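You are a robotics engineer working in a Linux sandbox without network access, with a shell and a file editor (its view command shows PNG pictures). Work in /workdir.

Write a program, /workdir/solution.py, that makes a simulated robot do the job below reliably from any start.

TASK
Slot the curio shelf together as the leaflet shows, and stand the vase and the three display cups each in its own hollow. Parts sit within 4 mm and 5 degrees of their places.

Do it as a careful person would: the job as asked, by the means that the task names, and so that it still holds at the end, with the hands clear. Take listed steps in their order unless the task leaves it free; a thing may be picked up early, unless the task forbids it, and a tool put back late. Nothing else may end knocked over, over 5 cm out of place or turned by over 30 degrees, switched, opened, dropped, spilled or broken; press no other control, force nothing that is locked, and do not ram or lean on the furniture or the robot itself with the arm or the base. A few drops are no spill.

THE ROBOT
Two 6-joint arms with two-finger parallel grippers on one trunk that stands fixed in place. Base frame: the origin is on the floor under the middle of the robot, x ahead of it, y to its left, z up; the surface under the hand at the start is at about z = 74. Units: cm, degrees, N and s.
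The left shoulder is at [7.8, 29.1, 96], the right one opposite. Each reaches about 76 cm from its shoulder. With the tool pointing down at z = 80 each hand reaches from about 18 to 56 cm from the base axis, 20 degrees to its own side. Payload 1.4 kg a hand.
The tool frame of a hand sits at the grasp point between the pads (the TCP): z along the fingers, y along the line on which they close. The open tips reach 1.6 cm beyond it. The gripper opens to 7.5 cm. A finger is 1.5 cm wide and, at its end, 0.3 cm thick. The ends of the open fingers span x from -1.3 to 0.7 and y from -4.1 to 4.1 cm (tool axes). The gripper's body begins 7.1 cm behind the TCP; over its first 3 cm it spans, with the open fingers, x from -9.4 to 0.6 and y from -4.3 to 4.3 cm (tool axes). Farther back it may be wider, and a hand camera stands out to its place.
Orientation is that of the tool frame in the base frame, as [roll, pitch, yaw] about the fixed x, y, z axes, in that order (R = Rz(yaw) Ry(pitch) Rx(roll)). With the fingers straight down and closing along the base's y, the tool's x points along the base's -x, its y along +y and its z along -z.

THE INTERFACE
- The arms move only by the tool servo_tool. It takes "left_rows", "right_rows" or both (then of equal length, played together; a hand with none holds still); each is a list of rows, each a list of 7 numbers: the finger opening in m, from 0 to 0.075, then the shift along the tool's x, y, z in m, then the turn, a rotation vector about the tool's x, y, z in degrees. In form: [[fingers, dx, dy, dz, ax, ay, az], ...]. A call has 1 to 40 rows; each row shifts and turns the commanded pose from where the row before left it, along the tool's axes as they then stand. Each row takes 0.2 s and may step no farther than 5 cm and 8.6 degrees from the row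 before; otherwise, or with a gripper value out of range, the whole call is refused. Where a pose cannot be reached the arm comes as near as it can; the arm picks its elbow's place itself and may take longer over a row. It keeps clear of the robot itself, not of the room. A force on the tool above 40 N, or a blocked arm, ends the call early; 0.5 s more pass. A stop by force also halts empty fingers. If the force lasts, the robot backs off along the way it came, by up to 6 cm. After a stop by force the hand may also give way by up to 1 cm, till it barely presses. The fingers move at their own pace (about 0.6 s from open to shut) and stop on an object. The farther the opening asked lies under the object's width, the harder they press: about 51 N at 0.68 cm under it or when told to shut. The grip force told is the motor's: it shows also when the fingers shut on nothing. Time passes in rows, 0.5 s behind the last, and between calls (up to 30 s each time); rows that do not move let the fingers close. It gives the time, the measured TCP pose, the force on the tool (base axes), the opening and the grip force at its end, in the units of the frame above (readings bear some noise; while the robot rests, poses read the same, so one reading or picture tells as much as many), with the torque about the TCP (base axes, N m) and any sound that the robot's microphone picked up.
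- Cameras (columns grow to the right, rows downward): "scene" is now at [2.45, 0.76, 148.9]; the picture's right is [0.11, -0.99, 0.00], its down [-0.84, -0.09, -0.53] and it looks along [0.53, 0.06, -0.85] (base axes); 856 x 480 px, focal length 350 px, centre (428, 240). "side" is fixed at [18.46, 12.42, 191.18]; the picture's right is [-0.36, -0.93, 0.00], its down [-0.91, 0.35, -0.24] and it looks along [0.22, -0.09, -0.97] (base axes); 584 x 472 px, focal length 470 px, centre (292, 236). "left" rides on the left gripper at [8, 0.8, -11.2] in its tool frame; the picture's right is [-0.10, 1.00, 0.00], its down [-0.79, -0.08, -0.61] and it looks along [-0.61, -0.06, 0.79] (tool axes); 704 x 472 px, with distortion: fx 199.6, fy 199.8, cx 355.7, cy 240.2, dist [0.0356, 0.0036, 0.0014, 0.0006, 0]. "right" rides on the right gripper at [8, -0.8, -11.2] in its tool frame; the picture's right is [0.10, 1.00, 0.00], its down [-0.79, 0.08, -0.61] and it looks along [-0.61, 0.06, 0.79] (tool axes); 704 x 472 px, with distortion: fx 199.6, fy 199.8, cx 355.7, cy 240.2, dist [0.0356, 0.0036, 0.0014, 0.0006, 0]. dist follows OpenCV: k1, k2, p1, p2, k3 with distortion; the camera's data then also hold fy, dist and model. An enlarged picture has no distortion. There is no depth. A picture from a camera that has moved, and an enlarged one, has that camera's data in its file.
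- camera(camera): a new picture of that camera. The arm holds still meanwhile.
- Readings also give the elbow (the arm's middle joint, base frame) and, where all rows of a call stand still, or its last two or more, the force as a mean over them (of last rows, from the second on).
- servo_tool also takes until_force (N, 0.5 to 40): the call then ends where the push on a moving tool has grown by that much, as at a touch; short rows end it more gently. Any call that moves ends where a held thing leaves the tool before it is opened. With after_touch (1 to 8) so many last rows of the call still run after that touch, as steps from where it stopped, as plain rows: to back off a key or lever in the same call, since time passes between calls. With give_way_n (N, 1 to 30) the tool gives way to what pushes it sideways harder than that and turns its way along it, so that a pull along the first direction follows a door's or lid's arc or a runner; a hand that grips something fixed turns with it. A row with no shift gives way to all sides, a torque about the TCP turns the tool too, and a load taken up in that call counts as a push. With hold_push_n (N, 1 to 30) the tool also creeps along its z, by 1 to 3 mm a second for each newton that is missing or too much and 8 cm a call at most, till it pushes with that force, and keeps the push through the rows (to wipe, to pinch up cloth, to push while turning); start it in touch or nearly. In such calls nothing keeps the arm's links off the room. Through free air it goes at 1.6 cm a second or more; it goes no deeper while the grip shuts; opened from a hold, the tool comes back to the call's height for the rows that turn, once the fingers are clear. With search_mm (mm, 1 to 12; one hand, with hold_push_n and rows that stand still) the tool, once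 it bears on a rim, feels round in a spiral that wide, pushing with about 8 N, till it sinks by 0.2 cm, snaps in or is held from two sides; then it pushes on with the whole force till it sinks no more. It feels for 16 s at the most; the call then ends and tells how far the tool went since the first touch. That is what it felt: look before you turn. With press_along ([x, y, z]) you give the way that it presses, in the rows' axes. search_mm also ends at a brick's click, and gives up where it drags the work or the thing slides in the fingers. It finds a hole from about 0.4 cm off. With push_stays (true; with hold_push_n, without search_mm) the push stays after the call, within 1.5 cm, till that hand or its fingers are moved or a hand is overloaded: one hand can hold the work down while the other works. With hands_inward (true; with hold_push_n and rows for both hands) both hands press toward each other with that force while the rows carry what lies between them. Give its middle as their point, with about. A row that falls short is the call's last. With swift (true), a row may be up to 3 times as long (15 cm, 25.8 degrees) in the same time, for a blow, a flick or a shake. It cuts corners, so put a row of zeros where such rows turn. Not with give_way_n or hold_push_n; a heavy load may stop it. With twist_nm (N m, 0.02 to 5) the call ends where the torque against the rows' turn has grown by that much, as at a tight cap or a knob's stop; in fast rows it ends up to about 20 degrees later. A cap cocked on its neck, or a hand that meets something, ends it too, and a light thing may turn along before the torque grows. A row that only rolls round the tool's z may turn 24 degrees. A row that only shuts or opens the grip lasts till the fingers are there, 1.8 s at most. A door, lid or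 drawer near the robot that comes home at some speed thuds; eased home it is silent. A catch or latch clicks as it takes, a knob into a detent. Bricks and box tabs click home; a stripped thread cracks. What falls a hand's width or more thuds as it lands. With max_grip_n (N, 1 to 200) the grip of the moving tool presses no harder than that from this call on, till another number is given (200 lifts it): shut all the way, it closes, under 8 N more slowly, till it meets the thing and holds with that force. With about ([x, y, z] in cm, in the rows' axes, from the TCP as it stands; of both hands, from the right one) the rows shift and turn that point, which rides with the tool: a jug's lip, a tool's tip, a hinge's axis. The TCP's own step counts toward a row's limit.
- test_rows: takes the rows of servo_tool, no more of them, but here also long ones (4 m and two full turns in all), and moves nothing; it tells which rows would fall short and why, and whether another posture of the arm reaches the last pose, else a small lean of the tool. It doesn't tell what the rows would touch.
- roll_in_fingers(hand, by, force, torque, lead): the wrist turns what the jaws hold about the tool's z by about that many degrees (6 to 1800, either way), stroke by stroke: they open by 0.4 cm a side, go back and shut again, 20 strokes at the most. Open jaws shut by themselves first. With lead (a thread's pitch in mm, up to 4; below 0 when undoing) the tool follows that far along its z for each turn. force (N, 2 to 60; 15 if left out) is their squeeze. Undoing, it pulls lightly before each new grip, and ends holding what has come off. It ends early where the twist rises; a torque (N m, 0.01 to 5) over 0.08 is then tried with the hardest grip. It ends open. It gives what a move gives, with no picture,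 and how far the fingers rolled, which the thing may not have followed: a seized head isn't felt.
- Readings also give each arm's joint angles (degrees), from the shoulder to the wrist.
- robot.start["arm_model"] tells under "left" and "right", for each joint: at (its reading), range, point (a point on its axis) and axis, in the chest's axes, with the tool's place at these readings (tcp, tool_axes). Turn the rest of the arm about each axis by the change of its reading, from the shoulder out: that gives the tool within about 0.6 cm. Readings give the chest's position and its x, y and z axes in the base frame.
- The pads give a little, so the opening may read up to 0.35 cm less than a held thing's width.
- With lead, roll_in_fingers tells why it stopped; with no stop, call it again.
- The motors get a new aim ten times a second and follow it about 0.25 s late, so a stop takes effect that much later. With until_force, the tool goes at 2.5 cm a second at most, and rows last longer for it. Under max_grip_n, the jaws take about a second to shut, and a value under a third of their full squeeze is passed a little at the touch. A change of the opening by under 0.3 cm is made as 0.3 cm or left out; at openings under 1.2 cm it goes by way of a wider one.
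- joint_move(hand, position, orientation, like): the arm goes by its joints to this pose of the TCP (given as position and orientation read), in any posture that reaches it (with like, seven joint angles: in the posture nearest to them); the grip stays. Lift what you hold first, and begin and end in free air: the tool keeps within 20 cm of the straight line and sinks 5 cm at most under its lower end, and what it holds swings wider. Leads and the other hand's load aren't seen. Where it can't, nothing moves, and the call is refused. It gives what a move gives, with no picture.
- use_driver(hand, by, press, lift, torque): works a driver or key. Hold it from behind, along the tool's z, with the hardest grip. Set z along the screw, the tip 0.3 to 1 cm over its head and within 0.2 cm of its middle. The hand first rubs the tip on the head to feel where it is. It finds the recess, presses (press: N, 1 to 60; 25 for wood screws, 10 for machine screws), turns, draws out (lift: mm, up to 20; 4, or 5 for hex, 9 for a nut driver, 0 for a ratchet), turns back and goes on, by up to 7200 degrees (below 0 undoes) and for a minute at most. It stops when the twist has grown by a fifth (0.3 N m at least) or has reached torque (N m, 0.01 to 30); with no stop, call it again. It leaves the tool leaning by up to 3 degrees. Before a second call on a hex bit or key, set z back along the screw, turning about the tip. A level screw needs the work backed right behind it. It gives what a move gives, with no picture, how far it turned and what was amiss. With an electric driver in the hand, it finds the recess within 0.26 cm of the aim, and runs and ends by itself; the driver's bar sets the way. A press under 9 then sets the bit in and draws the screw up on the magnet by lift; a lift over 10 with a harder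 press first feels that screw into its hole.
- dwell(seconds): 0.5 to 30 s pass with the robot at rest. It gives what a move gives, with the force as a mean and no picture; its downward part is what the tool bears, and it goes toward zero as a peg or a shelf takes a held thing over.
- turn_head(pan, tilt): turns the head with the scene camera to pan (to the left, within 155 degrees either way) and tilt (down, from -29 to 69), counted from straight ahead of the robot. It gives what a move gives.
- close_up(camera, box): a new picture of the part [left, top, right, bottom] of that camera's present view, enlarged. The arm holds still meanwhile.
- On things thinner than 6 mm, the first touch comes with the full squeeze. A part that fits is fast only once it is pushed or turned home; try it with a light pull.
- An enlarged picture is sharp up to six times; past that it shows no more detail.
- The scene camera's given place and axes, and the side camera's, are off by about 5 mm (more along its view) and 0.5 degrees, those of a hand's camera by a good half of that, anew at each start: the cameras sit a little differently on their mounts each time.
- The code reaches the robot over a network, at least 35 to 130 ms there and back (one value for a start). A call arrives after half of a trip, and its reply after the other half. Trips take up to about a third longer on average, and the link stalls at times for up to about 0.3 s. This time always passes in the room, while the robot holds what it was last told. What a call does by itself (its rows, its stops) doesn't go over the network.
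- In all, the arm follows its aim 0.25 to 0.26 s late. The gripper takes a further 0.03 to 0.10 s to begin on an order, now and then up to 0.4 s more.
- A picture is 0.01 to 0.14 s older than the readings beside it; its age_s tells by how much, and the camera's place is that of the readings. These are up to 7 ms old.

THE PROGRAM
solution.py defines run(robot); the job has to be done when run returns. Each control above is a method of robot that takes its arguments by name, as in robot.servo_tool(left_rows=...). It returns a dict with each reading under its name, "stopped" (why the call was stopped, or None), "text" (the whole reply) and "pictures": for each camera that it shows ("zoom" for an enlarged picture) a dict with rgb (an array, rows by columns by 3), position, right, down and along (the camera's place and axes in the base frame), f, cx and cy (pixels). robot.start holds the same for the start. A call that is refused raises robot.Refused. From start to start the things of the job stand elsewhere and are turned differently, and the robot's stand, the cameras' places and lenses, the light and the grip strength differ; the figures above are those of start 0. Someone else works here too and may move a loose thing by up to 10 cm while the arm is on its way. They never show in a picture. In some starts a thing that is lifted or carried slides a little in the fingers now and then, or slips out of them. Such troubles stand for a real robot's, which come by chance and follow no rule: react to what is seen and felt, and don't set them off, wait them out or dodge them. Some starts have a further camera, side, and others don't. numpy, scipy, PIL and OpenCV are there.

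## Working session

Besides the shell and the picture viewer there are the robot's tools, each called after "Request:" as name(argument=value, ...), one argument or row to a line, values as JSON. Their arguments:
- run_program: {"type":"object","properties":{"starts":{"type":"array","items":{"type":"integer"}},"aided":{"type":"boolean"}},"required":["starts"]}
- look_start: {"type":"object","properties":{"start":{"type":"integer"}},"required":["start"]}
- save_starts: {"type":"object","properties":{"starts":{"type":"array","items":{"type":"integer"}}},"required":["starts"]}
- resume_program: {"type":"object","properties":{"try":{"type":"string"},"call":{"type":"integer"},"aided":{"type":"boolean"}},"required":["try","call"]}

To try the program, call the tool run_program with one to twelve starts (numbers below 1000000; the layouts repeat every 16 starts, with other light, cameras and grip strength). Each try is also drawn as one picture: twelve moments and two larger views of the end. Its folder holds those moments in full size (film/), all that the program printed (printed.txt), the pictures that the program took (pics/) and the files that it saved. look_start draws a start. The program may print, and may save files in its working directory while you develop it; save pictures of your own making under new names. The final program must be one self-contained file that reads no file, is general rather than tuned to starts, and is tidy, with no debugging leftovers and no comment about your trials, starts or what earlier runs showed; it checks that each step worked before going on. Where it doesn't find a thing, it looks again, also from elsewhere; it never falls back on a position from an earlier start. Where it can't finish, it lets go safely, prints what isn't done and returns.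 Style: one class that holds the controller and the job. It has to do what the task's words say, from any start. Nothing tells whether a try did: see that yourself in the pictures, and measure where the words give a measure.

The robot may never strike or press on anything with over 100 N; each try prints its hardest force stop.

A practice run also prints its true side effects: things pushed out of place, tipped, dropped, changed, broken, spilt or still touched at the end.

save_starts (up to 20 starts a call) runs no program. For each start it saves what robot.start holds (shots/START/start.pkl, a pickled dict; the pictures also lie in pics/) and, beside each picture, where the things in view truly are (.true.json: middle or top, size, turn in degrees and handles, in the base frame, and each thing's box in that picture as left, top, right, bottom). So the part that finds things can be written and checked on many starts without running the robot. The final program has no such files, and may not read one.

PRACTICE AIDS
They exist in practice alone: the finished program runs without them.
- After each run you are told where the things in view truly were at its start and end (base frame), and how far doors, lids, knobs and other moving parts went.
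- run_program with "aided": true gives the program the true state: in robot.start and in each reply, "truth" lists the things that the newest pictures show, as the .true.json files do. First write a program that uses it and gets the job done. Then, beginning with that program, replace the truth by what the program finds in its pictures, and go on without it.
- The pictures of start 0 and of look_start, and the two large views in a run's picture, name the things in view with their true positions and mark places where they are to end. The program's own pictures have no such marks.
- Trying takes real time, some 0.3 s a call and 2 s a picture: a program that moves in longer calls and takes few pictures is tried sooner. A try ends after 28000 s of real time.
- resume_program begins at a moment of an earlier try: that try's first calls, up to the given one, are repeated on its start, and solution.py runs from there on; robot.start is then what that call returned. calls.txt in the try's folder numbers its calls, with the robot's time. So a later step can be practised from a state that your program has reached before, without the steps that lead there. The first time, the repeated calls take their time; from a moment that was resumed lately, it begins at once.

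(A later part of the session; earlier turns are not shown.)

```bash
cd /workdir && wc -l src/*.py && cat src/a_geometry.py src/b_shapes.py
```

```text
  178 src/a_geometry.py
  360 src/b_shapes.py
  134 src/c_vision.py
  381 src/e_world.py
  129 src/f_arms.py
  156 src/g_plan.py
  250 src/h_job.py
 1588 total
"""Slots the curio shelf together and stands the vase and the cups in their hollows.

Lengths are in cm and joint angles in degrees. A pose is a 4 x 4 matrix; a twist is a
shift followed by a rotation vector in radians. Most helpers also take stacks of them.
"""
from itertools import pairwise, product
from types import SimpleNamespace

import cv2
import numpy as np
from numpy.linalg import inv, norm
from scipy.linalg import block_diag
from scipy.spatial import ConvexHull
from scipy.spatial.transform import Rotation

# ---------------------------------------------------------------------------- geometry

X, Y, Z = np.eye(3)
SAME = np.eye(4)
DEGREE = np.pi / 180
TABLE = 74.0


def unit(v):
    return v / np.maximum(norm(v, axis=-1, keepdims=True), 1e-12)


def dot(a, b):
    return (a * b).sum(-1)


def twist(v):
    v = np.array(v, float)
    pose = np.tile(SAME, v.shape[:-1] + (1, 1))
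    turns = Rotation.from_rotvec(v[..., 3:].reshape(-1, 3)).as_matrix()
    pose[..., :3, :3] = turns.reshape(v.shape[:-1] + (3, 3))
    pose[..., :3, 3] = v[..., :3]
    return pose


def untwist(pose):
    turns = Rotation.from_matrix(pose[..., :3, :3].reshape(-1, 3, 3)).as_rotvec()
    return np.concatenate([pose[..., :3, 3], turns.reshape(pose.shape[:-2] + (3,))], -1)


def nudged(pose, v):
    """The pose after a twist about its own origin, along the axes in which it is given."""
    moved = twist(v + np.zeros(pose.shape[:-2] + (6,)))
    moved[..., :3, :3] = moved[..., :3, :3] @ pose[..., :3, :3]
    moved[..., :3, 3] += pose[..., :3, 3]
    return moved


def offset(start, end):
    """The twist that nudges one pose to another."""
    step = end @ inv(start)
    step[..., :3, 3] = end[..., :3, 3] - start[..., :3, 3]
    return untwist(step)


def shift(x=0.0, y=0.0, z=0.0):
    return twist(np.stack(np.broadcast_arrays(x, y, z, 0, 0, 0), -1))


def turn(axis, degrees):
    return twist(np.multiply.outer(np.radians(degrees), np.r_[0, 0, 0, axis]))


def frame(axes, origin):
    """The pose with these columns, made exactly orthogonal."""
    u, _, v = np.linalg.svd(axes)
    return np.vstack([np.c_[u @ v, origin], SAME[3]])


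def rotate(pose, vectors):
    return vectors @ np.swapaxes(pose[..., :3, :3], -1, -2)


def carry(pose, points):
    return rotate(pose, points) + pose[..., None, :3, 3]


def heading(pose):
    return np.degrees(np.arctan2(pose[..., 1, 0], pose[..., 0, 0]))


def lean(pose):
    return np.degrees(np.arccos(np.clip(pose[..., 2, 2], -1, 1)))


def spread(shifts, degrees):
    """The covariance of a twist with these standard deviations."""
    return np.diag(np.r_[np.ones(3) * shifts, np.ones(3) * degrees * DEGREE] ** 2 + 1e-10)


def levered(covariance, lever):
    """The covariance of the same twists, told about a point this far from their centre."""
    change = np.eye(6)
    change[:3, 3:] = np.cross(np.eye(3), lever).T
    return change @ covariance @ change.T


# ---------------------------------------------------------------------------- the arms

SIDES = {"left": 1, "right": -1}
OTHER = {"left": "right", "right": "left"}
LOWEST = np.array([-148, -88, 2, -88, 2, -118.0])
HIGHEST = np.array([173, 118, 175, 88, 178, 118.0])
PARKED = np.array([0, -10, 75, 50, 90, 0.0])
UPPER_ARM, FOREARM, ELBOW_BEND = 26.4, 25.22, 13.76
LEAST_BEND = 9
WRIST_LINK = 7.4
WRIST_TO_TOOL = np.array([4.32, 0, 16.68])
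FRICTION = np.array([0.35, 0.9, 1.15, 0.75, 0.7, 0.7])
RUN_UP = np.array([1.0, 1.0, 2.0, 2.0, 2.0, 2.0])
HAND_CENTRE = np.array([-4, 0, -12.0])


def joint_axes(sign):
    return np.array([-sign * Z, Y, Y, Y, -sign * X, -sign * Z])


def arm_frames(sign, joints):
    """The frames behind the six joints, then the tool's, in the chest's frame."""
    links = [shift(6, 30 * sign), shift(2), shift(z=UPPER_ARM),
             turn(Y, -ELBOW_BEND) @ shift(z=FOREARM) @ turn(Y, ELBOW_BEND),
             shift(z=WRIST_LINK) @ turn(X, 90 * sign), SAME]
    frames = [SAME]
    for k, axis in enumerate(joint_axes(sign)):
        frames.append(frames[-1] @ links[k] @ turn(axis, joints[..., k]))
    return np.stack(frames[1:] + [frames[-1] @ shift(*WRIST_TO_TOOL)], -3)


def arm_joints(sign, tool, least_bend):
    """The joint angles for a tool pose in the chest's frame, and the reach left over."""
    x, z = tool[..., :3, 0], tool[..., :3, 2]
    wrist = tool[..., :3, 3] - tool[..., :3, :3] @ WRIST_TO_TOOL - [6, 30 * sign, 0]
    outward = unit(wrist * [1, 1, 0])
    across = np.cross(Z, outward)
    pitch = np.arctan2(dot(z, outward), z[..., 2]) % (2 * np.pi)
    link = np.sin(pitch)[..., None] * outward + np.cos(pitch)[..., None] * Z
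    unrolled = np.cross(across, link)
    out = dot(wrist, outward) - 2 - WRIST_LINK * np.sin(pitch)
    up = wrist[..., 2] - WRIST_LINK * np.cos(pitch)
    span = np.hypot(out, up)
    bend = np.arccos(np.clip((span ** 2 - UPPER_ARM ** 2 - FOREARM ** 2)
                             / (2 * UPPER_ARM * FOREARM), -1, np.cos(least_bend * DEGREE)))
    shoulder = np.arctan2(out, up) - np.arctan2(FOREARM * np.sin(bend),
                                                UPPER_ARM + FOREARM * np.cos(bend))
    elbow = bend + ELBOW_BEND * DEGREE
    joints = [-sign * np.arctan2(outward[..., 1], outward[..., 0]), shoulder, elbow,
              pitch - shoulder - elbow, np.arccos(np.clip(-sign * dot(z, across), -1, 1)),
              -sign * np.arctan2(dot(np.cross(unrolled, x), z), dot(unrolled, x))]
    return np.degrees(np.stack(joints, -1)), UPPER_ARM + FOREARM - span


def jacobian(sign, frames, point):
    """The twist of a point on the hand for one degree of each joint, one row a joint."""
    axes = np.einsum("...kij,kj->...ki", frames[..., :6, :3, :3], joint_axes(sign))
    levers = point[..., None, :] - frames[..., :6, :3, 3]
    return np.concatenate([np.cross(axes, levers), axes], -1) * DEGREE


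def paced(sign, corners, speed):
    """Joint angles, one set a row, that ease along a line with these corners."""
    dense = np.vstack([np.linspace(a, b, 8, endpoint=False) for a, b in pairwise(corners)]
                      + [corners[-1]])
    tools = arm_frames(sign, dense)[:, -1]
    steps = offset(tools[:-1], tools[1:])
    effort = np.max([norm(steps[:, :3], axis=1), norm(steps[:, 3:], axis=1) / (1.9 * DEGREE),
                     np.abs(np.diff(dense, axis=0)).max(1) / 2.5], 0)
    effort = np.r_[0, np.cumsum(effort + 1e-9)]
    rows = np.arange(1, int(effort[-1] / speed) + 5)
    pace = np.minimum(np.minimum(rows / 2, rows[::-1] / 4), 1)
    return np.stack([np.interp(np.cumsum(pace) / pace.sum() * effort[-1], effort, angles)
                     for angles in dense.T], 1)


# ---------------------------------------------------------------------------- the kit

EDGE_STEP = 0.1
TENON = 1.4
THICKNESS = 1.2
ROUNDING = np.array([0.02, 0.05, 0.07])
HOLLOW_DEPTH = 0.3
HALF_TURN = turn(Z, 180)

# Mean and spread of redness, blueness and lightness, as logarithms against the table top.
COLOURS = {
    "table": ((0, 0, 0), (0.05, 0.04, 0.45)),
    "dark wood": ((0.22, -0.13, -1.1), (0.1, 0.1, 0.4)),
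    "red wood": ((0.47, -0.4, -0.8), (0.13, 0.16, 0.5)),
    "pale wood": ((0.04, -0.25, -0.15), (0.08, 0.12, 0.5)),
    "white": ((-0.03, 0.1, 0.2), (0.05, 0.05, 0.25)),
    "blue": ((-0.25, 0.55, -0.9), (0.2, 0.3, 0.7)),
    "yellow": ((0.22, -0.9, -0.65), (0.13, 0.35, 0.7)),
    "red": ((0.9, -0.4, -1.1), (0.3, 0.3, 0.7)),
}


def solid(corners):
    """A convex solid: its planes, and a ball around it."""
    corners = np.asarray(corners, float)
    centre = corners.mean(0)
    planes = np.unique(ConvexHull(corners).equations.round(5), axis=0)
    return planes, centre, norm(corners - centre, axis=1).max()


def block(low, high):
    return solid(list(product(*zip(low, high))))


def placed(pose, solids):
    back = inv(pose)
    return [(planes @ back, carry(pose, centre)[0], radius) for planes, centre, radius in solids]


def clearance(points, solids, enough=np.inf):
    """The distance of each point to the nearest solid, told up to `enough`."""
    flat = points.reshape(-1, 3)
    gap = np.full(len(flat), float(enough))
    for planes, centre, radius in solids:
        near = np.flatnonzero(dot(flat - centre, flat - centre) < (radius + enough) ** 2)
        outside = (planes[:, :3] @ flat[near].T + planes[:, 3:]).max(0)
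        gap[near] = np.minimum(gap[near], outside)
    return gap.reshape(points.shape[:-1])


def hidden(eye, points, solids):
    """Which of the points lie clearly behind a solid, seen from the eye."""
    rays = unit(points - eye)
    points = points - 0.3 * rays
    behind = np.zeros(len(points), bool)
    for planes, centre, radius in solids:
        tangent = np.sqrt(max(dot(centre - eye, centre - eye) - radius ** 2, 0)) or -np.inf
        near = np.flatnonzero(rays @ (centre - eye) > tangent)
        start = planes[:, :3] @ eye + planes[:, 3] + 0.03
        change = (points[near] - eye) @ planes[:, :3].T + 1e-9
        crossing = -start / change
        enters = np.where(change < 0, crossing, 0).max(1, initial=0)
        behind[near] |= enters < np.where(change > 0, crossing, 1).min(1, initial=1)
    return behind


def edge(start, end, faces, widths=(9, 9)):
    """Samples of an edge: point, direction, the two faces' normals and their widths.

    The direction's length is the sample's weight; the few of a short edge count for more."""
    start, end = np.array(start, float), np.array(end, float)
    way, length = unit(end - start), norm(end - start)
    along = np.arange(0.12, length - 0.1, EDGE_STEP)[:, None]
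    weight = np.clip(np.sqrt(3 / length), 0.5, 2)
    return np.c_[start + along * way, np.tile(np.r_[weight * way, *faces, *widths], (len(along), 1))]


def ring(centre, radius, normal):
    angle = np.arange(0, 2 * np.pi, EDGE_STEP / radius)[:, None]
    spokes = np.cos(angle) * Y + np.sin(angle) * np.cross(normal, Y)
    return np.c_[centre + radius * spokes, np.cross(normal, spokes),
                 np.tile(np.r_[normal, normal, 9, 9], (len(angle), 1))]


def border(corners, normal):
    return [edge(a, b, (normal, normal)) for a, b in zip(corners, np.roll(corners, 1, 0))]


def slab(size, colour, slots=(), hollow=None, feet=0):
    """A board or block, with slots at these places along it and a hollow (place, radius)."""
    half, axes, edges = np.array(size) / 2, np.eye(3), []
    body = half - feet / 2 * Z
    for k, s, t in product(range(3), (-1, 1), (-1, 1)):
        i, j = (k + 1) % 3, (k + 2) % 3
        middle, reach = half - body + body * (s * axes[i] + t * axes[j]), body * axes[k]
        edges.append(edge(middle - reach, middle + reach, (s * axes[i], t * axes[j]),
                          (size[j], size[i])))
    mouth = np.array([[-1, -1, 0], [1, -1, 0], [1, 1, 0], [-1, 1, 0]]) * [0.65, 1.65, 0]
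    for x, side in product(slots, (1,) if feet else (1, -1)):
        edges += border(mouth + [x, 0, side * half[2]], side * Z)
    if hollow:
        edges.append(ring(np.array([hollow[0], 0, half[2]]), hollow[1], Z))
    rim = [(x, y, 1) for x in np.linspace(-1, 1, 6) for y in (-1, 1)] + [(-1, 0, 1), (1, 0, 1)]
    return SimpleNamespace(
        half=half, colour=colour, edges=np.vstack(edges), solids=[block(-half, half)],
        inside=np.vstack([rim * (half - [0.7, 0.7, 0.3]), rim * half * [0.8, 0.65, 0.7]]),
        outside=rim * (half + [1.3, 1.3, -0.3]),
        cloud=np.vstack([rim * half, rim * half * [1, 1, -1]]))


def upright(body, holes):
    """A plate with rounded edges and a chamfered tenon at each end."""
    shoulder, edges, solids = body / 2, [], [block((-0.6, -2.9, -body / 2), (0.6, 2.9, body / 2))]
    neck, tip = shoulder + TENON - 0.3, shoulder + TENON
    face, side, end = np.array([0.6, 2.9, shoulder]) - ROUNDING
    for s in (-1, 1):
        edges += [ring(np.array([0.6 * s, 0, z]), 1.1, s * X) for z in holes]
        edges += [edge((face * s, side * t, -end), (face * s, side * t, end),
                       (s * X, t * Y), (5.8, 1.2)) for t in (-1, 1)]
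    for s, up in product((-1, 1), (-1, 1)):
        z0, z1, z2 = up * end, up * neck, up * tip
        bevel_x, bevel_y = unit(1.2 * s * X + up * Z), unit(1.2 * s * Y + up * Z)
        edges += [
            edge((-face, side * s, z0), (face, side * s, z0), (s * Y, up * Z), (body, 1.3)),
            edge((0.35 * s, -1.35, z2), (0.35 * s, 1.35, z2), (bevel_x, up * Z), (0.2, 0.2)),
            edge((-0.35, 1.35 * s, z2), (0.35, 1.35 * s, z2), (bevel_y, up * Z), (0.2, 0.2)),
            edge((0.6 * s, -1.6, z1), (0.6 * s, 1.6, z1), (bevel_x, s * X), (0.2, 0.2))]
        for t in (-1, 1):
            x, faces = face * t, (t * X, s * Y)
            edges += [edge((x, 1.6 * s, z0), (x, side * s, z0), (t * X, up * Z), (body, 1.2)),
                      edge((x, 1.6 * s, z0), (x, 1.6 * s, z1), faces, (3.2, 1.2)),
                      edge((x, 1.6 * s, z1), (0.35 * t, 1.35 * s, z2),
                           (unit(1.2 * t * X + up * Z), bevel_y), (0.2, 0.2))]
    corners = np.array(list(product((-1, 1), repeat=3)))
    solids.append(solid(np.vstack([corners * [0.6, 1.6, neck], corners * [0.35, 1.35, tip]])))
    rim = [(0, y, z) for z in np.linspace(-1, 1, 4) for y in (-1, 1)]
    half = np.array([0.6, 2.9, tip])
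    return SimpleNamespace(
        half=half, colour="red wood", edges=np.vstack(edges), solids=solids,
        inside=np.vstack([rim * np.array([0, 2.2, shoulder - 0.6]), [Z * neck, -Z * neck]]),
        outside=rim * (half + 1.3),
        cloud=np.vstack([corners * [0.6, 2.9, shoulder], corners * [0.4, 1.4, tip], rim * half * 0.6]))


def vessel(profile, colour, waist=None):
    """A round thing from its (radius, height) profile; convex above and below the waist."""
    profile = np.array(profile, float) - [0, np.max(profile, 0)[1] / 2]
    arc = np.r_[0, np.cumsum(norm(np.diff(profile, axis=0), axis=1))]
    fine = np.stack([np.interp(np.arange(0, arc[-1], 0.04), arc, p) for p in profile.T], 1)
    slope = unit(np.gradient(cv2.GaussianBlur(fine, (1, 7), 0, borderType=cv2.BORDER_REPLICATE),
                             axis=0))

    def spun(section, count):
        turns = turn(Z, np.linspace(0, 360, count + 1))
        return rotate(turns, np.insert(section, 1, 0, axis=1))

    pieces = [profile[1:-1]] if waist is None else [profile[1:waist + 1], profile[waist:-1]]
    radius, top = profile.max(0)
    return SimpleNamespace(
        half=np.array([radius, radius, top]), colour=colour, edges=None,
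        surface=np.concatenate([spun(fine, 90), spun(slope[:, ::-1] * [1, -1], 90)], -1),
        solids=[solid(spun(np.r_[p[:-1:2], p[-1:]], 10).reshape(-1, 3)) for p in pieces],
        inside=spun(profile[2:-1:2] * [0.55, 0.9], 4)[1:].reshape(-1, 3),
        outside=spun(np.array([[radius + 1.6, 0]]), 8)[1:].reshape(-1, 3),
        cloud=spun(profile[1:-1:2], 8)[1:].reshape(-1, 3))


def leaflet():
    """The folded card that stands behind the plinth."""
    half = np.array([21.1, 9.65, 13.05])
    face = np.array([[-1, -1, -1], [1, -1, -1], [1, 0.58, 1], [-1, 0.58, 1]]) * half
    rim = np.vstack([np.linspace(a, b, 6) for a, b in zip(face, np.roll(face, 1, 0))])
    middle = face.mean(0)
    return SimpleNamespace(
        half=half, colour="white", edges=np.vstack(border(face, unit(Z - 1.7 * Y))),
        solids=[solid(np.vstack([face, face[:2] * [1, -1, 1]]))], cloud=rim,
        inside=middle + (rim - middle) * 0.96, outside=middle + (rim - middle) * 1.06)


CUP = [(1.1, 0), (1.34, 0), (1.36, 0.21), (1.6, 0.32), (1.96, 0.61), (2.22, 1.04), (2.34, 1.6),
       (2.4, 2.3), (2.52, 2.62), (2.56, 2.78), (2.46, 2.88), (2.33, 2.92), (2.18, 2.85), (2.08, 2.63)]
VASE = [(1.3, 0), (1.65, 0), (1.75, 0.4), (2.07, 1.71), (2.41, 3.1), (2.48, 4.7), (2.2, 5.7),
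        (1.05, 7.3), (1.02, 8.2), (1.03, 9.0), (1.33, 9.46), (1.26, 9.6), (1.0, 9.6)]
POSTS = [f"short upright {k}" for k in range(1, 6)]
UPRIGHTS = POSTS + ["tall upright"]
BOARDS = ["long board", "medium board", "short board"]
VESSELS = ["blue cup", "yellow cup", "red cup", "vase"]
ONE_WAY = ["plinth", "long board", "medium board"]
SHAPES = {
    "leaflet": leaflet(),
    "plinth": slab((33, 11, 2.6), "dark wood", (-13.5, 0.5, 13.5), (7, 2), feet=0.6),
    "rack": slab((18, 17, 2), "pale wood"),
    "long board": slab((23, 5.8, 1.2), "red wood", (-9.5, -5.2, 4.8, 9.5), (-0.2, 1.75)),
    "medium board": slab((18, 5.8, 1.2), "red wood", (-7, 1, 7), (-3.3, 1.75)),
    "short board": slab((15, 5.8, 1.2), "red wood", (-5, 5), (0, 1.75)),
    "tall upright": upright(13.2, (-3.3, 3.3)),
    **dict.fromkeys(POSTS, upright(6, (0,))),
    **{f"{colour} cup": vessel(CUP, colour) for colour in ("blue", "yellow", "red")},
    "vase": vessel(VASE, "white", waist=7),
}

# The leaflet's steps: the part, where its underside's middle goes in the plinth's frame,
# and the steps on which it rests.
STEPS = [
    ("short upright", -13.5, -0.1, ()), ("short upright", 0.5, -0.1, ()),
    ("tall upright", 13.5, -0.1, ()),
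    ("medium board", -6.5, 7.3, (0, 1)),
    ("blue cup", -9.8, 8.5 - HOLLOW_DEPTH, (3,)), ("vase", 7, 0.9, ()),
    ("short upright", -5.5, 7.1, (3,)),
    ("long board", 4, 14.5, (2, 6)),
    ("yellow cup", 3.8, 15.7 - HOLLOW_DEPTH, (7,)),
    ("short upright", -1.2, 14.3, (7,)), ("short upright", 8.8, 14.3, (7,)),
    ("short board", 3.8, 21.7, (9, 10)),
    ("red cup", 3.8, 22.9 - HOLLOW_DEPTH, (11,)),
]


def parts_for(step):
    return POSTS if STEPS[step][0] == "short upright" else [STEPS[step][0]]


def seat(step):
    """The pose of a step's part in the plinth's frame."""
    return shift(STEPS[step][1], 0, STEPS[step][2] + SHAPES[parts_for(step)[0]].half[2])


def rack_seats(name):
    return shift(*np.transpose(list(product((-6, 0, 6), (-4.8, 4.8)))), 1 - TENON + SHAPES[name].half[2])


def feet(name):
    """The points of a part that have to meet their slots, tenons or hollow."""
    length, _, half = SHAPES[name].half
    aside = X * (length - 2) if name in BOARDS else Y * 1.6 * (name in UPRIGHTS)
    return np.array([aside, -aside]) - half * Z


def rests(name):
    """The ways in which a part can rest on the table: its pose there and the yaws to try."""
    half = SHAPES[name].half
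    standing, lying = shift(z=half[2]), shift(z=half[0]) @ turn(Y, 90)
    if name == "leaflet":
        return [(standing, range(-124, -54, 2))]
    if name == "vase":
        return [(standing, [0]), (lying, range(0, 360, 15))]
    if name in VESSELS:
        return [(standing, [0])]
    return [(lying if name in UPRIGHTS else standing, range(0, 180, 5))]


def safe_rests(name):
    """The poses in which a part can be set down on the table, the steadiest first."""
    rest = rests(name)[0][0]
    if name in VESSELS:
        return [rest]
    on_edge = shift(z=SHAPES[name].half[1]) @ turn(X, [90, -90])
    return [rest, rest @ (HALF_TURN if name in UPRIGHTS else turn(X, 180)), *on_edge]


# The hand in the tool's frame: one finger with its pad at y = 0, the body and the camera.
FINGERTIP = 1.6
FINGER = np.array([(-0.9, 0, 1.6), (0.7, 0, 1.6), (-0.9, 0.3, 1.6), (0.7, 0.3, 1.6),
                   (-10.2, 0, -5.6), (0.9, 0, -5.6), (-10.2, 2.3, -5.6), (0.9, 2.3, -5.6),
                   (-9.4, 0, -7.1), (0.6, 2.3, -7.1), (0.6, 0, -7.1), (-9.4, 2.3, -7.1)])
FINGER_SOLIDS = {side: [solid(FINGER * [1, side, 1])] for side in (-1, 1)}
HAND_SOLIDS = [block((-9.4, -4.3, -10.1), (0.6, 4.3, -7.1)),
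               block((-7.6, -3.3, -19), (-1, 3.3, -10))]
CAMERA_SOLIDS = [block((7.3, -2, -13.8), (10.3, 2, -10.8)), block((-1, -1.3, -13.5), (8, 1.3, -11.5))]
LINK_SOLIDS = [block((-3.5, -3.5, -3), (3.5, 3.5, UPPER_ARM + 3))]
WRIST_SOLIDS = [block((-10, -3.3, 4), (3, 3.3, 10.6))]
CHEST_SOLIDS = [block((-15, -41, -10), (15.8, 41, -6.3))]


# Balls that fill the hand: their centres, the side to which each opens, and their radii.
FINGER_BALLS = [(-0.7, 1.45, 0.15), (0.5, 1.45, 0.15), (-2, 0, 0.35), (0.4, 0, 0.35),
                (-4, -2.3, 0.65), (-1.8, -2.3, 0.65), (0.2, -2.3, 0.65), (-6.6, -4, 0.9),
                (-0.1, -4, 0.9)] + [(x, -5.9, 1.15) for x in (-9, -6, -3, -0.3)]
BALL_CENTRES, BALL_SIDES, BALL_RADII = np.hsplit(np.array(
    [(x, side * r, z, side, r) for x, z, r in FINGER_BALLS for side in (-1, 1)]
    + [(x, y, -8.6, 0, 1.7) for x in (-7.8, -4.4, -1) for y in (-2.7, 0, 2.7)]
    + [(-4.3, 0, -13, 0, 3.5), (1, 0, -12.5, 0, 1.3), (4.5, 0, -12.5, 0, 1.3),
       (8.8, -0.7, -12.3, 0, 1.5), (8.8, 0.7, -12.3, 0, 1.5)]), [3, 4])
WRIST_BALLS = np.array([(0, 0, WRIST_LINK), (-6.5, 0, WRIST_LINK)])
ARM_RADII = np.r_[BALL_RADII[:, 0], np.full(7, 4.3)]
ARM_MARGINS = np.r_[0.5 + 0.13 * norm(BALL_CENTRES - FINGERTIP * Z, axis=1), np.full(7, 3.5)]
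WIDE_OPEN = 7.5


def hand_balls(opening):
    return BALL_CENTRES + np.multiply.outer(opening, BALL_SIDES * Y / 2)


def hand_solids(opening):
    return HAND_SOLIDS + [s for side, finger in FINGER_SOLIDS.items()
                          for s in placed(shift(y=side * opening / 2), finger)]


def symmetries(name):
    """The turns that leave a part looking the same."""
    if name in VESSELS:
        return turn(Z, np.arange(0, 360, 20))
    if name in UPRIGHTS:
        return np.array([SAME, HALF_TURN, turn(X, 180), turn(Y, 180)])
    return np.array([SAME] if name in ONE_WAY else [SAME, HALF_TURN])


def grips(turns, points, yaws, tilts, beyond, width, opening, cost=0.0):
    """Grips from above on the part turned in these ways, with the fingertips reaching
    `beyond` each point. A positive tilt lowers the side of the hand that has the camera."""
    found = []
    for turned, point, yaw, tilt in product(turns, points, yaws, tilts):
        corner = 0 if beyond else 0.8 * abs(np.sin(tilt * DEGREE))
        pose = (turned @ shift(*(point + corner * Z)) @ turn(Z, yaw) @ turn(Y, 180 - tilt)
                @ shift(0.1 + 0.2 * beyond, 0, beyond - FINGERTIP))
        found.append(SimpleNamespace(pose=pose, width=width, opening=opening, cost=(
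            cost + ((tilt - 12) / 50) ** 2 + (point[0] / 9) ** 2)))
    return found


def regripped(grip, pose):
    return SimpleNamespace(**{**vars(grip), "pose": pose})


def grips_for(name):
    """The tool poses, in the part's frame, in which a hand can hold it."""
    length, _, top = SHAPES[name].half
    flat, round_about = range(-35, 41, 10), range(0, 360, 20)
    if name in BOARDS:
        wall = 1.85 if name == "short board" else 1.35
        return (grips([SAME], [(x, 0, -0.4) for x in (-4, -2, 0, 2, 4)], (0, 180), flat, 0,
                      5.8, WIDE_OPEN)
                + grips(turn(X, [90, -90]), [(x, 0, 1.6) for x in (-2.5, 0, 2.5)], (0, 180),
                        range(-30, 46, 15), 1.3, THICKNESS, 3.6)
                + grips([SAME, HALF_TURN], [(length - wall / 2, 0, -0.3)], (90, 270),
                        range(5, 46, 10), 0, wall, wall + 0.9, cost=2))
    if name in UPRIGHTS:
        turns = symmetries(name)
        return (grips(turns, [(0, 0, top - 2.3)], (90,), range(-30, 81, 10), 1.2, THICKNESS, 3.6)
                + grips(turns @ turn(Y, 90), [(x, 0, -0.4) for x in (2.6 - top, 0, top - 2.6)], (0,),
                        flat, 0, 5.8, WIDE_OPEN, cost=1))
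    if name == "vase":
        return grips([SAME], [(0, 0, top - 0.3)], round_about, range(-20, 81, 10), 0.9, 2.6, 5)
    return grips([SAME], [(0, 0, top - 0.2)], round_about, range(-20, 79, 7), 1.2, 5.1, 7)


def clashes(givers, takers):
    """For each pair of grips on one part, the cost of the two hands' nearness."""
    def gaps(holders, others):
        ways = np.array([g.pose for g in others])[:, None] @ shift(z=[0, -2.5, -5])
        balls = carry(ways, hand_balls([[g.opening] for g in others]))
        return np.array([(clearance(balls, placed(g.pose, hand_solids(g.opening) + CAMERA_SOLIDS), 6)
                          - BALL_RADII.T).min((1, 2)) for g in holders])

    gap = np.minimum(gaps(givers, takers), gaps(takers, givers).T)
    return np.where(gap > 0.9, 2 * np.maximum(1 - gap / 3, 0), np.inf)


GRIPS = {name: grips_for(name) for name in BOARDS + UPRIGHTS + VESSELS}
```

```bash
cd /workdir && cat src/c_vision.py
```

```text
# ---------------------------------------------------------------------------- pictures

CAMERA_MOUNTS = {
    side: frame(np.array([[-0.0975 * s, 0.9952, 0], [-0.787, -0.077 * s, -0.612],
                          [-0.609, -0.0597 * s, 0.791]]).T, [8, 0.8 * s, -11.2])
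    for side, s in SIDES.items()}
DIRECTIONS = 12


def picture_pose(picture):
    return frame(np.c_[picture["right"], picture["down"], picture["along"]], picture["position"])


def make_view(camera, picture):
    """A picture without distortion, with its gradients relative to the local brightness."""
    smooth = cv2.GaussianBlur(picture["rgb"].astype(np.float32), (0, 0), 1.0)
    gain = 1 / (cv2.blur(smooth.mean(2), (7, 7)) + 25)[..., None]
    return SimpleNamespace(
        camera=camera, rgb=picture["rgb"], f=picture["f"], size=np.array(smooth.shape[1::-1]),
        centre=np.array([picture["cx"], picture["cy"]]) - 0.5, edge_maps=None,
        gx=cv2.Sobel(smooth, -1, 1, 0, scale=1 / 8) * gain,
        gy=cv2.Sobel(smooth, -1, 0, 1, scale=1 / 8) * gain)


def pixels(view, points):
    return view.centre + view.f * points[..., :2] / np.maximum(points[..., 2:], 1e-3)


def lookup(image, spots):
    """The image's values at these pixels; beyond its border those at the border."""
    columns = np.clip(spots[..., 0] + 0.5, 0, image.shape[1] - 1).astype(int)
    rows = np.clip(spots[..., 1] + 0.5, 0, image.shape[0] - 1).astype(int)
    return image[rows, columns]


def tints(rgb):
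    red, green, blue = np.moveaxis(np.log(cv2.GaussianBlur(rgb.astype(np.float32), (0, 0), 2) + 5), -1, 0)
    return np.dstack([red - green, blue - (red + green) / 2, (red + green + blue) / 3])


def likeness(tint, colour):
    mean, deviation = np.float32(COLOURS[colour])
    return np.exp(-0.5 * (((tint - mean) / deviation) ** 2).sum(-1))


def outline(shape, eye, focal):
    """Points and directions of the shape's edges that face an eye, all in the shape's frame."""
    if shape.edges is None:
        grid = shape.surface
        facing = dot(eye - grid[..., :3], grid[..., 3:])
        found = []
        for a, b in ((np.s_[:-1], np.s_[1:]), (np.s_[:, :-1], np.s_[:, 1:])):
            flips = facing[a] * facing[b] < 0
            share = (facing[a][flips] / (facing[a][flips] - facing[b][flips]))[:, None]
            found.append(grid[a][flips] * (1 - share) + grid[b][flips] * share)
        points, normals = np.hsplit(np.vstack(found), 2)
        return points, unit(np.cross(normals, eye - points))
    edges = shape.edges
    rays = eye - edges[:, :3]
    first, second = dot(edges[:, 6:9], rays), dot(edges[:, 9:12], rays)
    narrower = np.minimum(first * edges[:, 12], second * edges[:, 13]) * focal / dot(rays, rays)
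    shown = ((first > 0) != (second > 0)) | ((first > 0) & (narrower > 3))
    return edges[shown, :3], edges[shown, 3:6]


def image_normals(view, pose, points, directions):
    """The pixels of edge points and the edges' normals there; pose leads to the camera."""
    spots = pixels(view, carry(pose, points))
    way = unit(pixels(view, carry(pose, points + 0.01 * directions)) - spots)
    return spots, way[:, ::-1] * [-1, 1]


def edge_candidates(view, spots, normals, reach):
    """The four strongest parallel edges within reach of each spot: offsets and weights."""
    steps = np.arange(-reach - 1, reach + 2, dtype=np.float32)
    gx = gy = 0
    for aside in (-2, 0, 2):
        starts = spots + aside * normals[:, ::-1] * [1, -1]
        where = (starts[:, None] + steps[:, None] * normals[:, None]).astype(np.float32)
        gx = gx + cv2.remap(view.gx, where, None, cv2.INTER_LINEAR) / 3
        gy = gy + cv2.remap(view.gy, where, None, cv2.INTER_LINEAR) / 3
    nx, ny = normals.T[..., None, None]
    across, along = norm(gx * nx + gy * ny, axis=2), norm(gx * ny - gy * nx, axis=2)
    before, here, after = across[:, :-2], across[:, 1:-1], across[:, 2:]
    strength = np.where((here > before) & (here >= after), here - 2 * along[:, 1:-1], 0)
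    vertex = 0.5 * (before - after) / np.minimum(before - 2 * here + after, -1e-9)
    best = np.argsort(-strength, axis=1)[:, :4]
    return (np.take_along_axis(steps[1:-1] + np.clip(vertex, -0.5, 0.5), best, 1),
            np.take_along_axis(np.clip((strength - 0.012) / 0.04, 0, 1), best, 1))


def edge_maps(view):
    """For each direction, every pixel's distance to an edge that runs that way."""
    if view.edge_maps is None:
        xx, xy, yy = [cv2.GaussianBlur(dot(a, b), (0, 0), 0.8) for a, b in
                      ((view.gx, view.gx), (view.gx, view.gy), (view.gy, view.gy))]
        size, angle = 4000 * np.sqrt(np.hypot(xx - yy, 2 * xy)), np.arctan2(2 * xy, xx - yy) / 2
        found = cv2.Canny((size * np.cos(angle)).astype(np.int16),
                          (size * np.sin(angle)).astype(np.int16), 80, 140, L2gradient=True) > 0
        masks = [found & (np.cos(2 * (angle - k * np.pi / DIRECTIONS)) > np.cos(32 * DEGREE))
                 for k in range(DIRECTIONS)]
        view.edge_maps = np.stack([cv2.distanceTransform(np.uint8(~m), cv2.DIST_L2, 3) for m in masks])
    return view.edge_maps


def edge_search(view, pose, points, directions, covariance, rng):
    """A random search for the motions (pose @ motion) that lay the edges best on the picture."""
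    maps, scale = edge_maps(view), np.linalg.cholesky(covariance)
    spots, normals = image_normals(view, pose, points, directions)
    bins = np.round(np.arctan2(normals[:, 1], normals[:, 0]) / np.pi * DIRECTIONS).astype(int)

    def moved(trials):
        return pixels(view, carry(pose @ twist(trials @ scale.T), points))

    def score(trials, tolerance):
        u, v = np.moveaxis(np.clip(moved(trials) + 0.5, 0, view.size - 1).astype(int), -1, 0)
        agreement = 1 / (1 + (maps[bins % DIRECTIONS, v, u] / tolerance) ** 2)
        return np.average(agreement, -1, norm(directions, axis=1)) - 0.004 * dot(trials, trials)

    trials = np.vstack([np.zeros(6), rng.normal(size=(2000, 6))])
    tolerance = max(2.0, np.median(norm(moved(trials[:50]) - spots, axis=-1)) / 4)
    trials = trials[np.argsort(-score(trials, tolerance))[:24]]
    for step in 0.4 * 0.68 ** np.arange(7):
        brood = trials[:, None] + step * rng.normal(size=(len(trials), 800 // len(trials), 6))
        brood[:, 0] = trials
        scores = score(brood, tolerance)
        best = np.argsort(-scores.max(1))[:max(4, int(0.7 * len(trials)))]
        trials, tolerance = brood[best, scores.argmax(1)[best]], max(1.5, 0.75 * tolerance)
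    places = moved(trials)
    distinct = [k for k in range(len(trials))
                if all(norm(places[k] - places[j], axis=1).mean() > 2 for j in range(k))]
    return twist(trials[distinct] @ scale.T)
```

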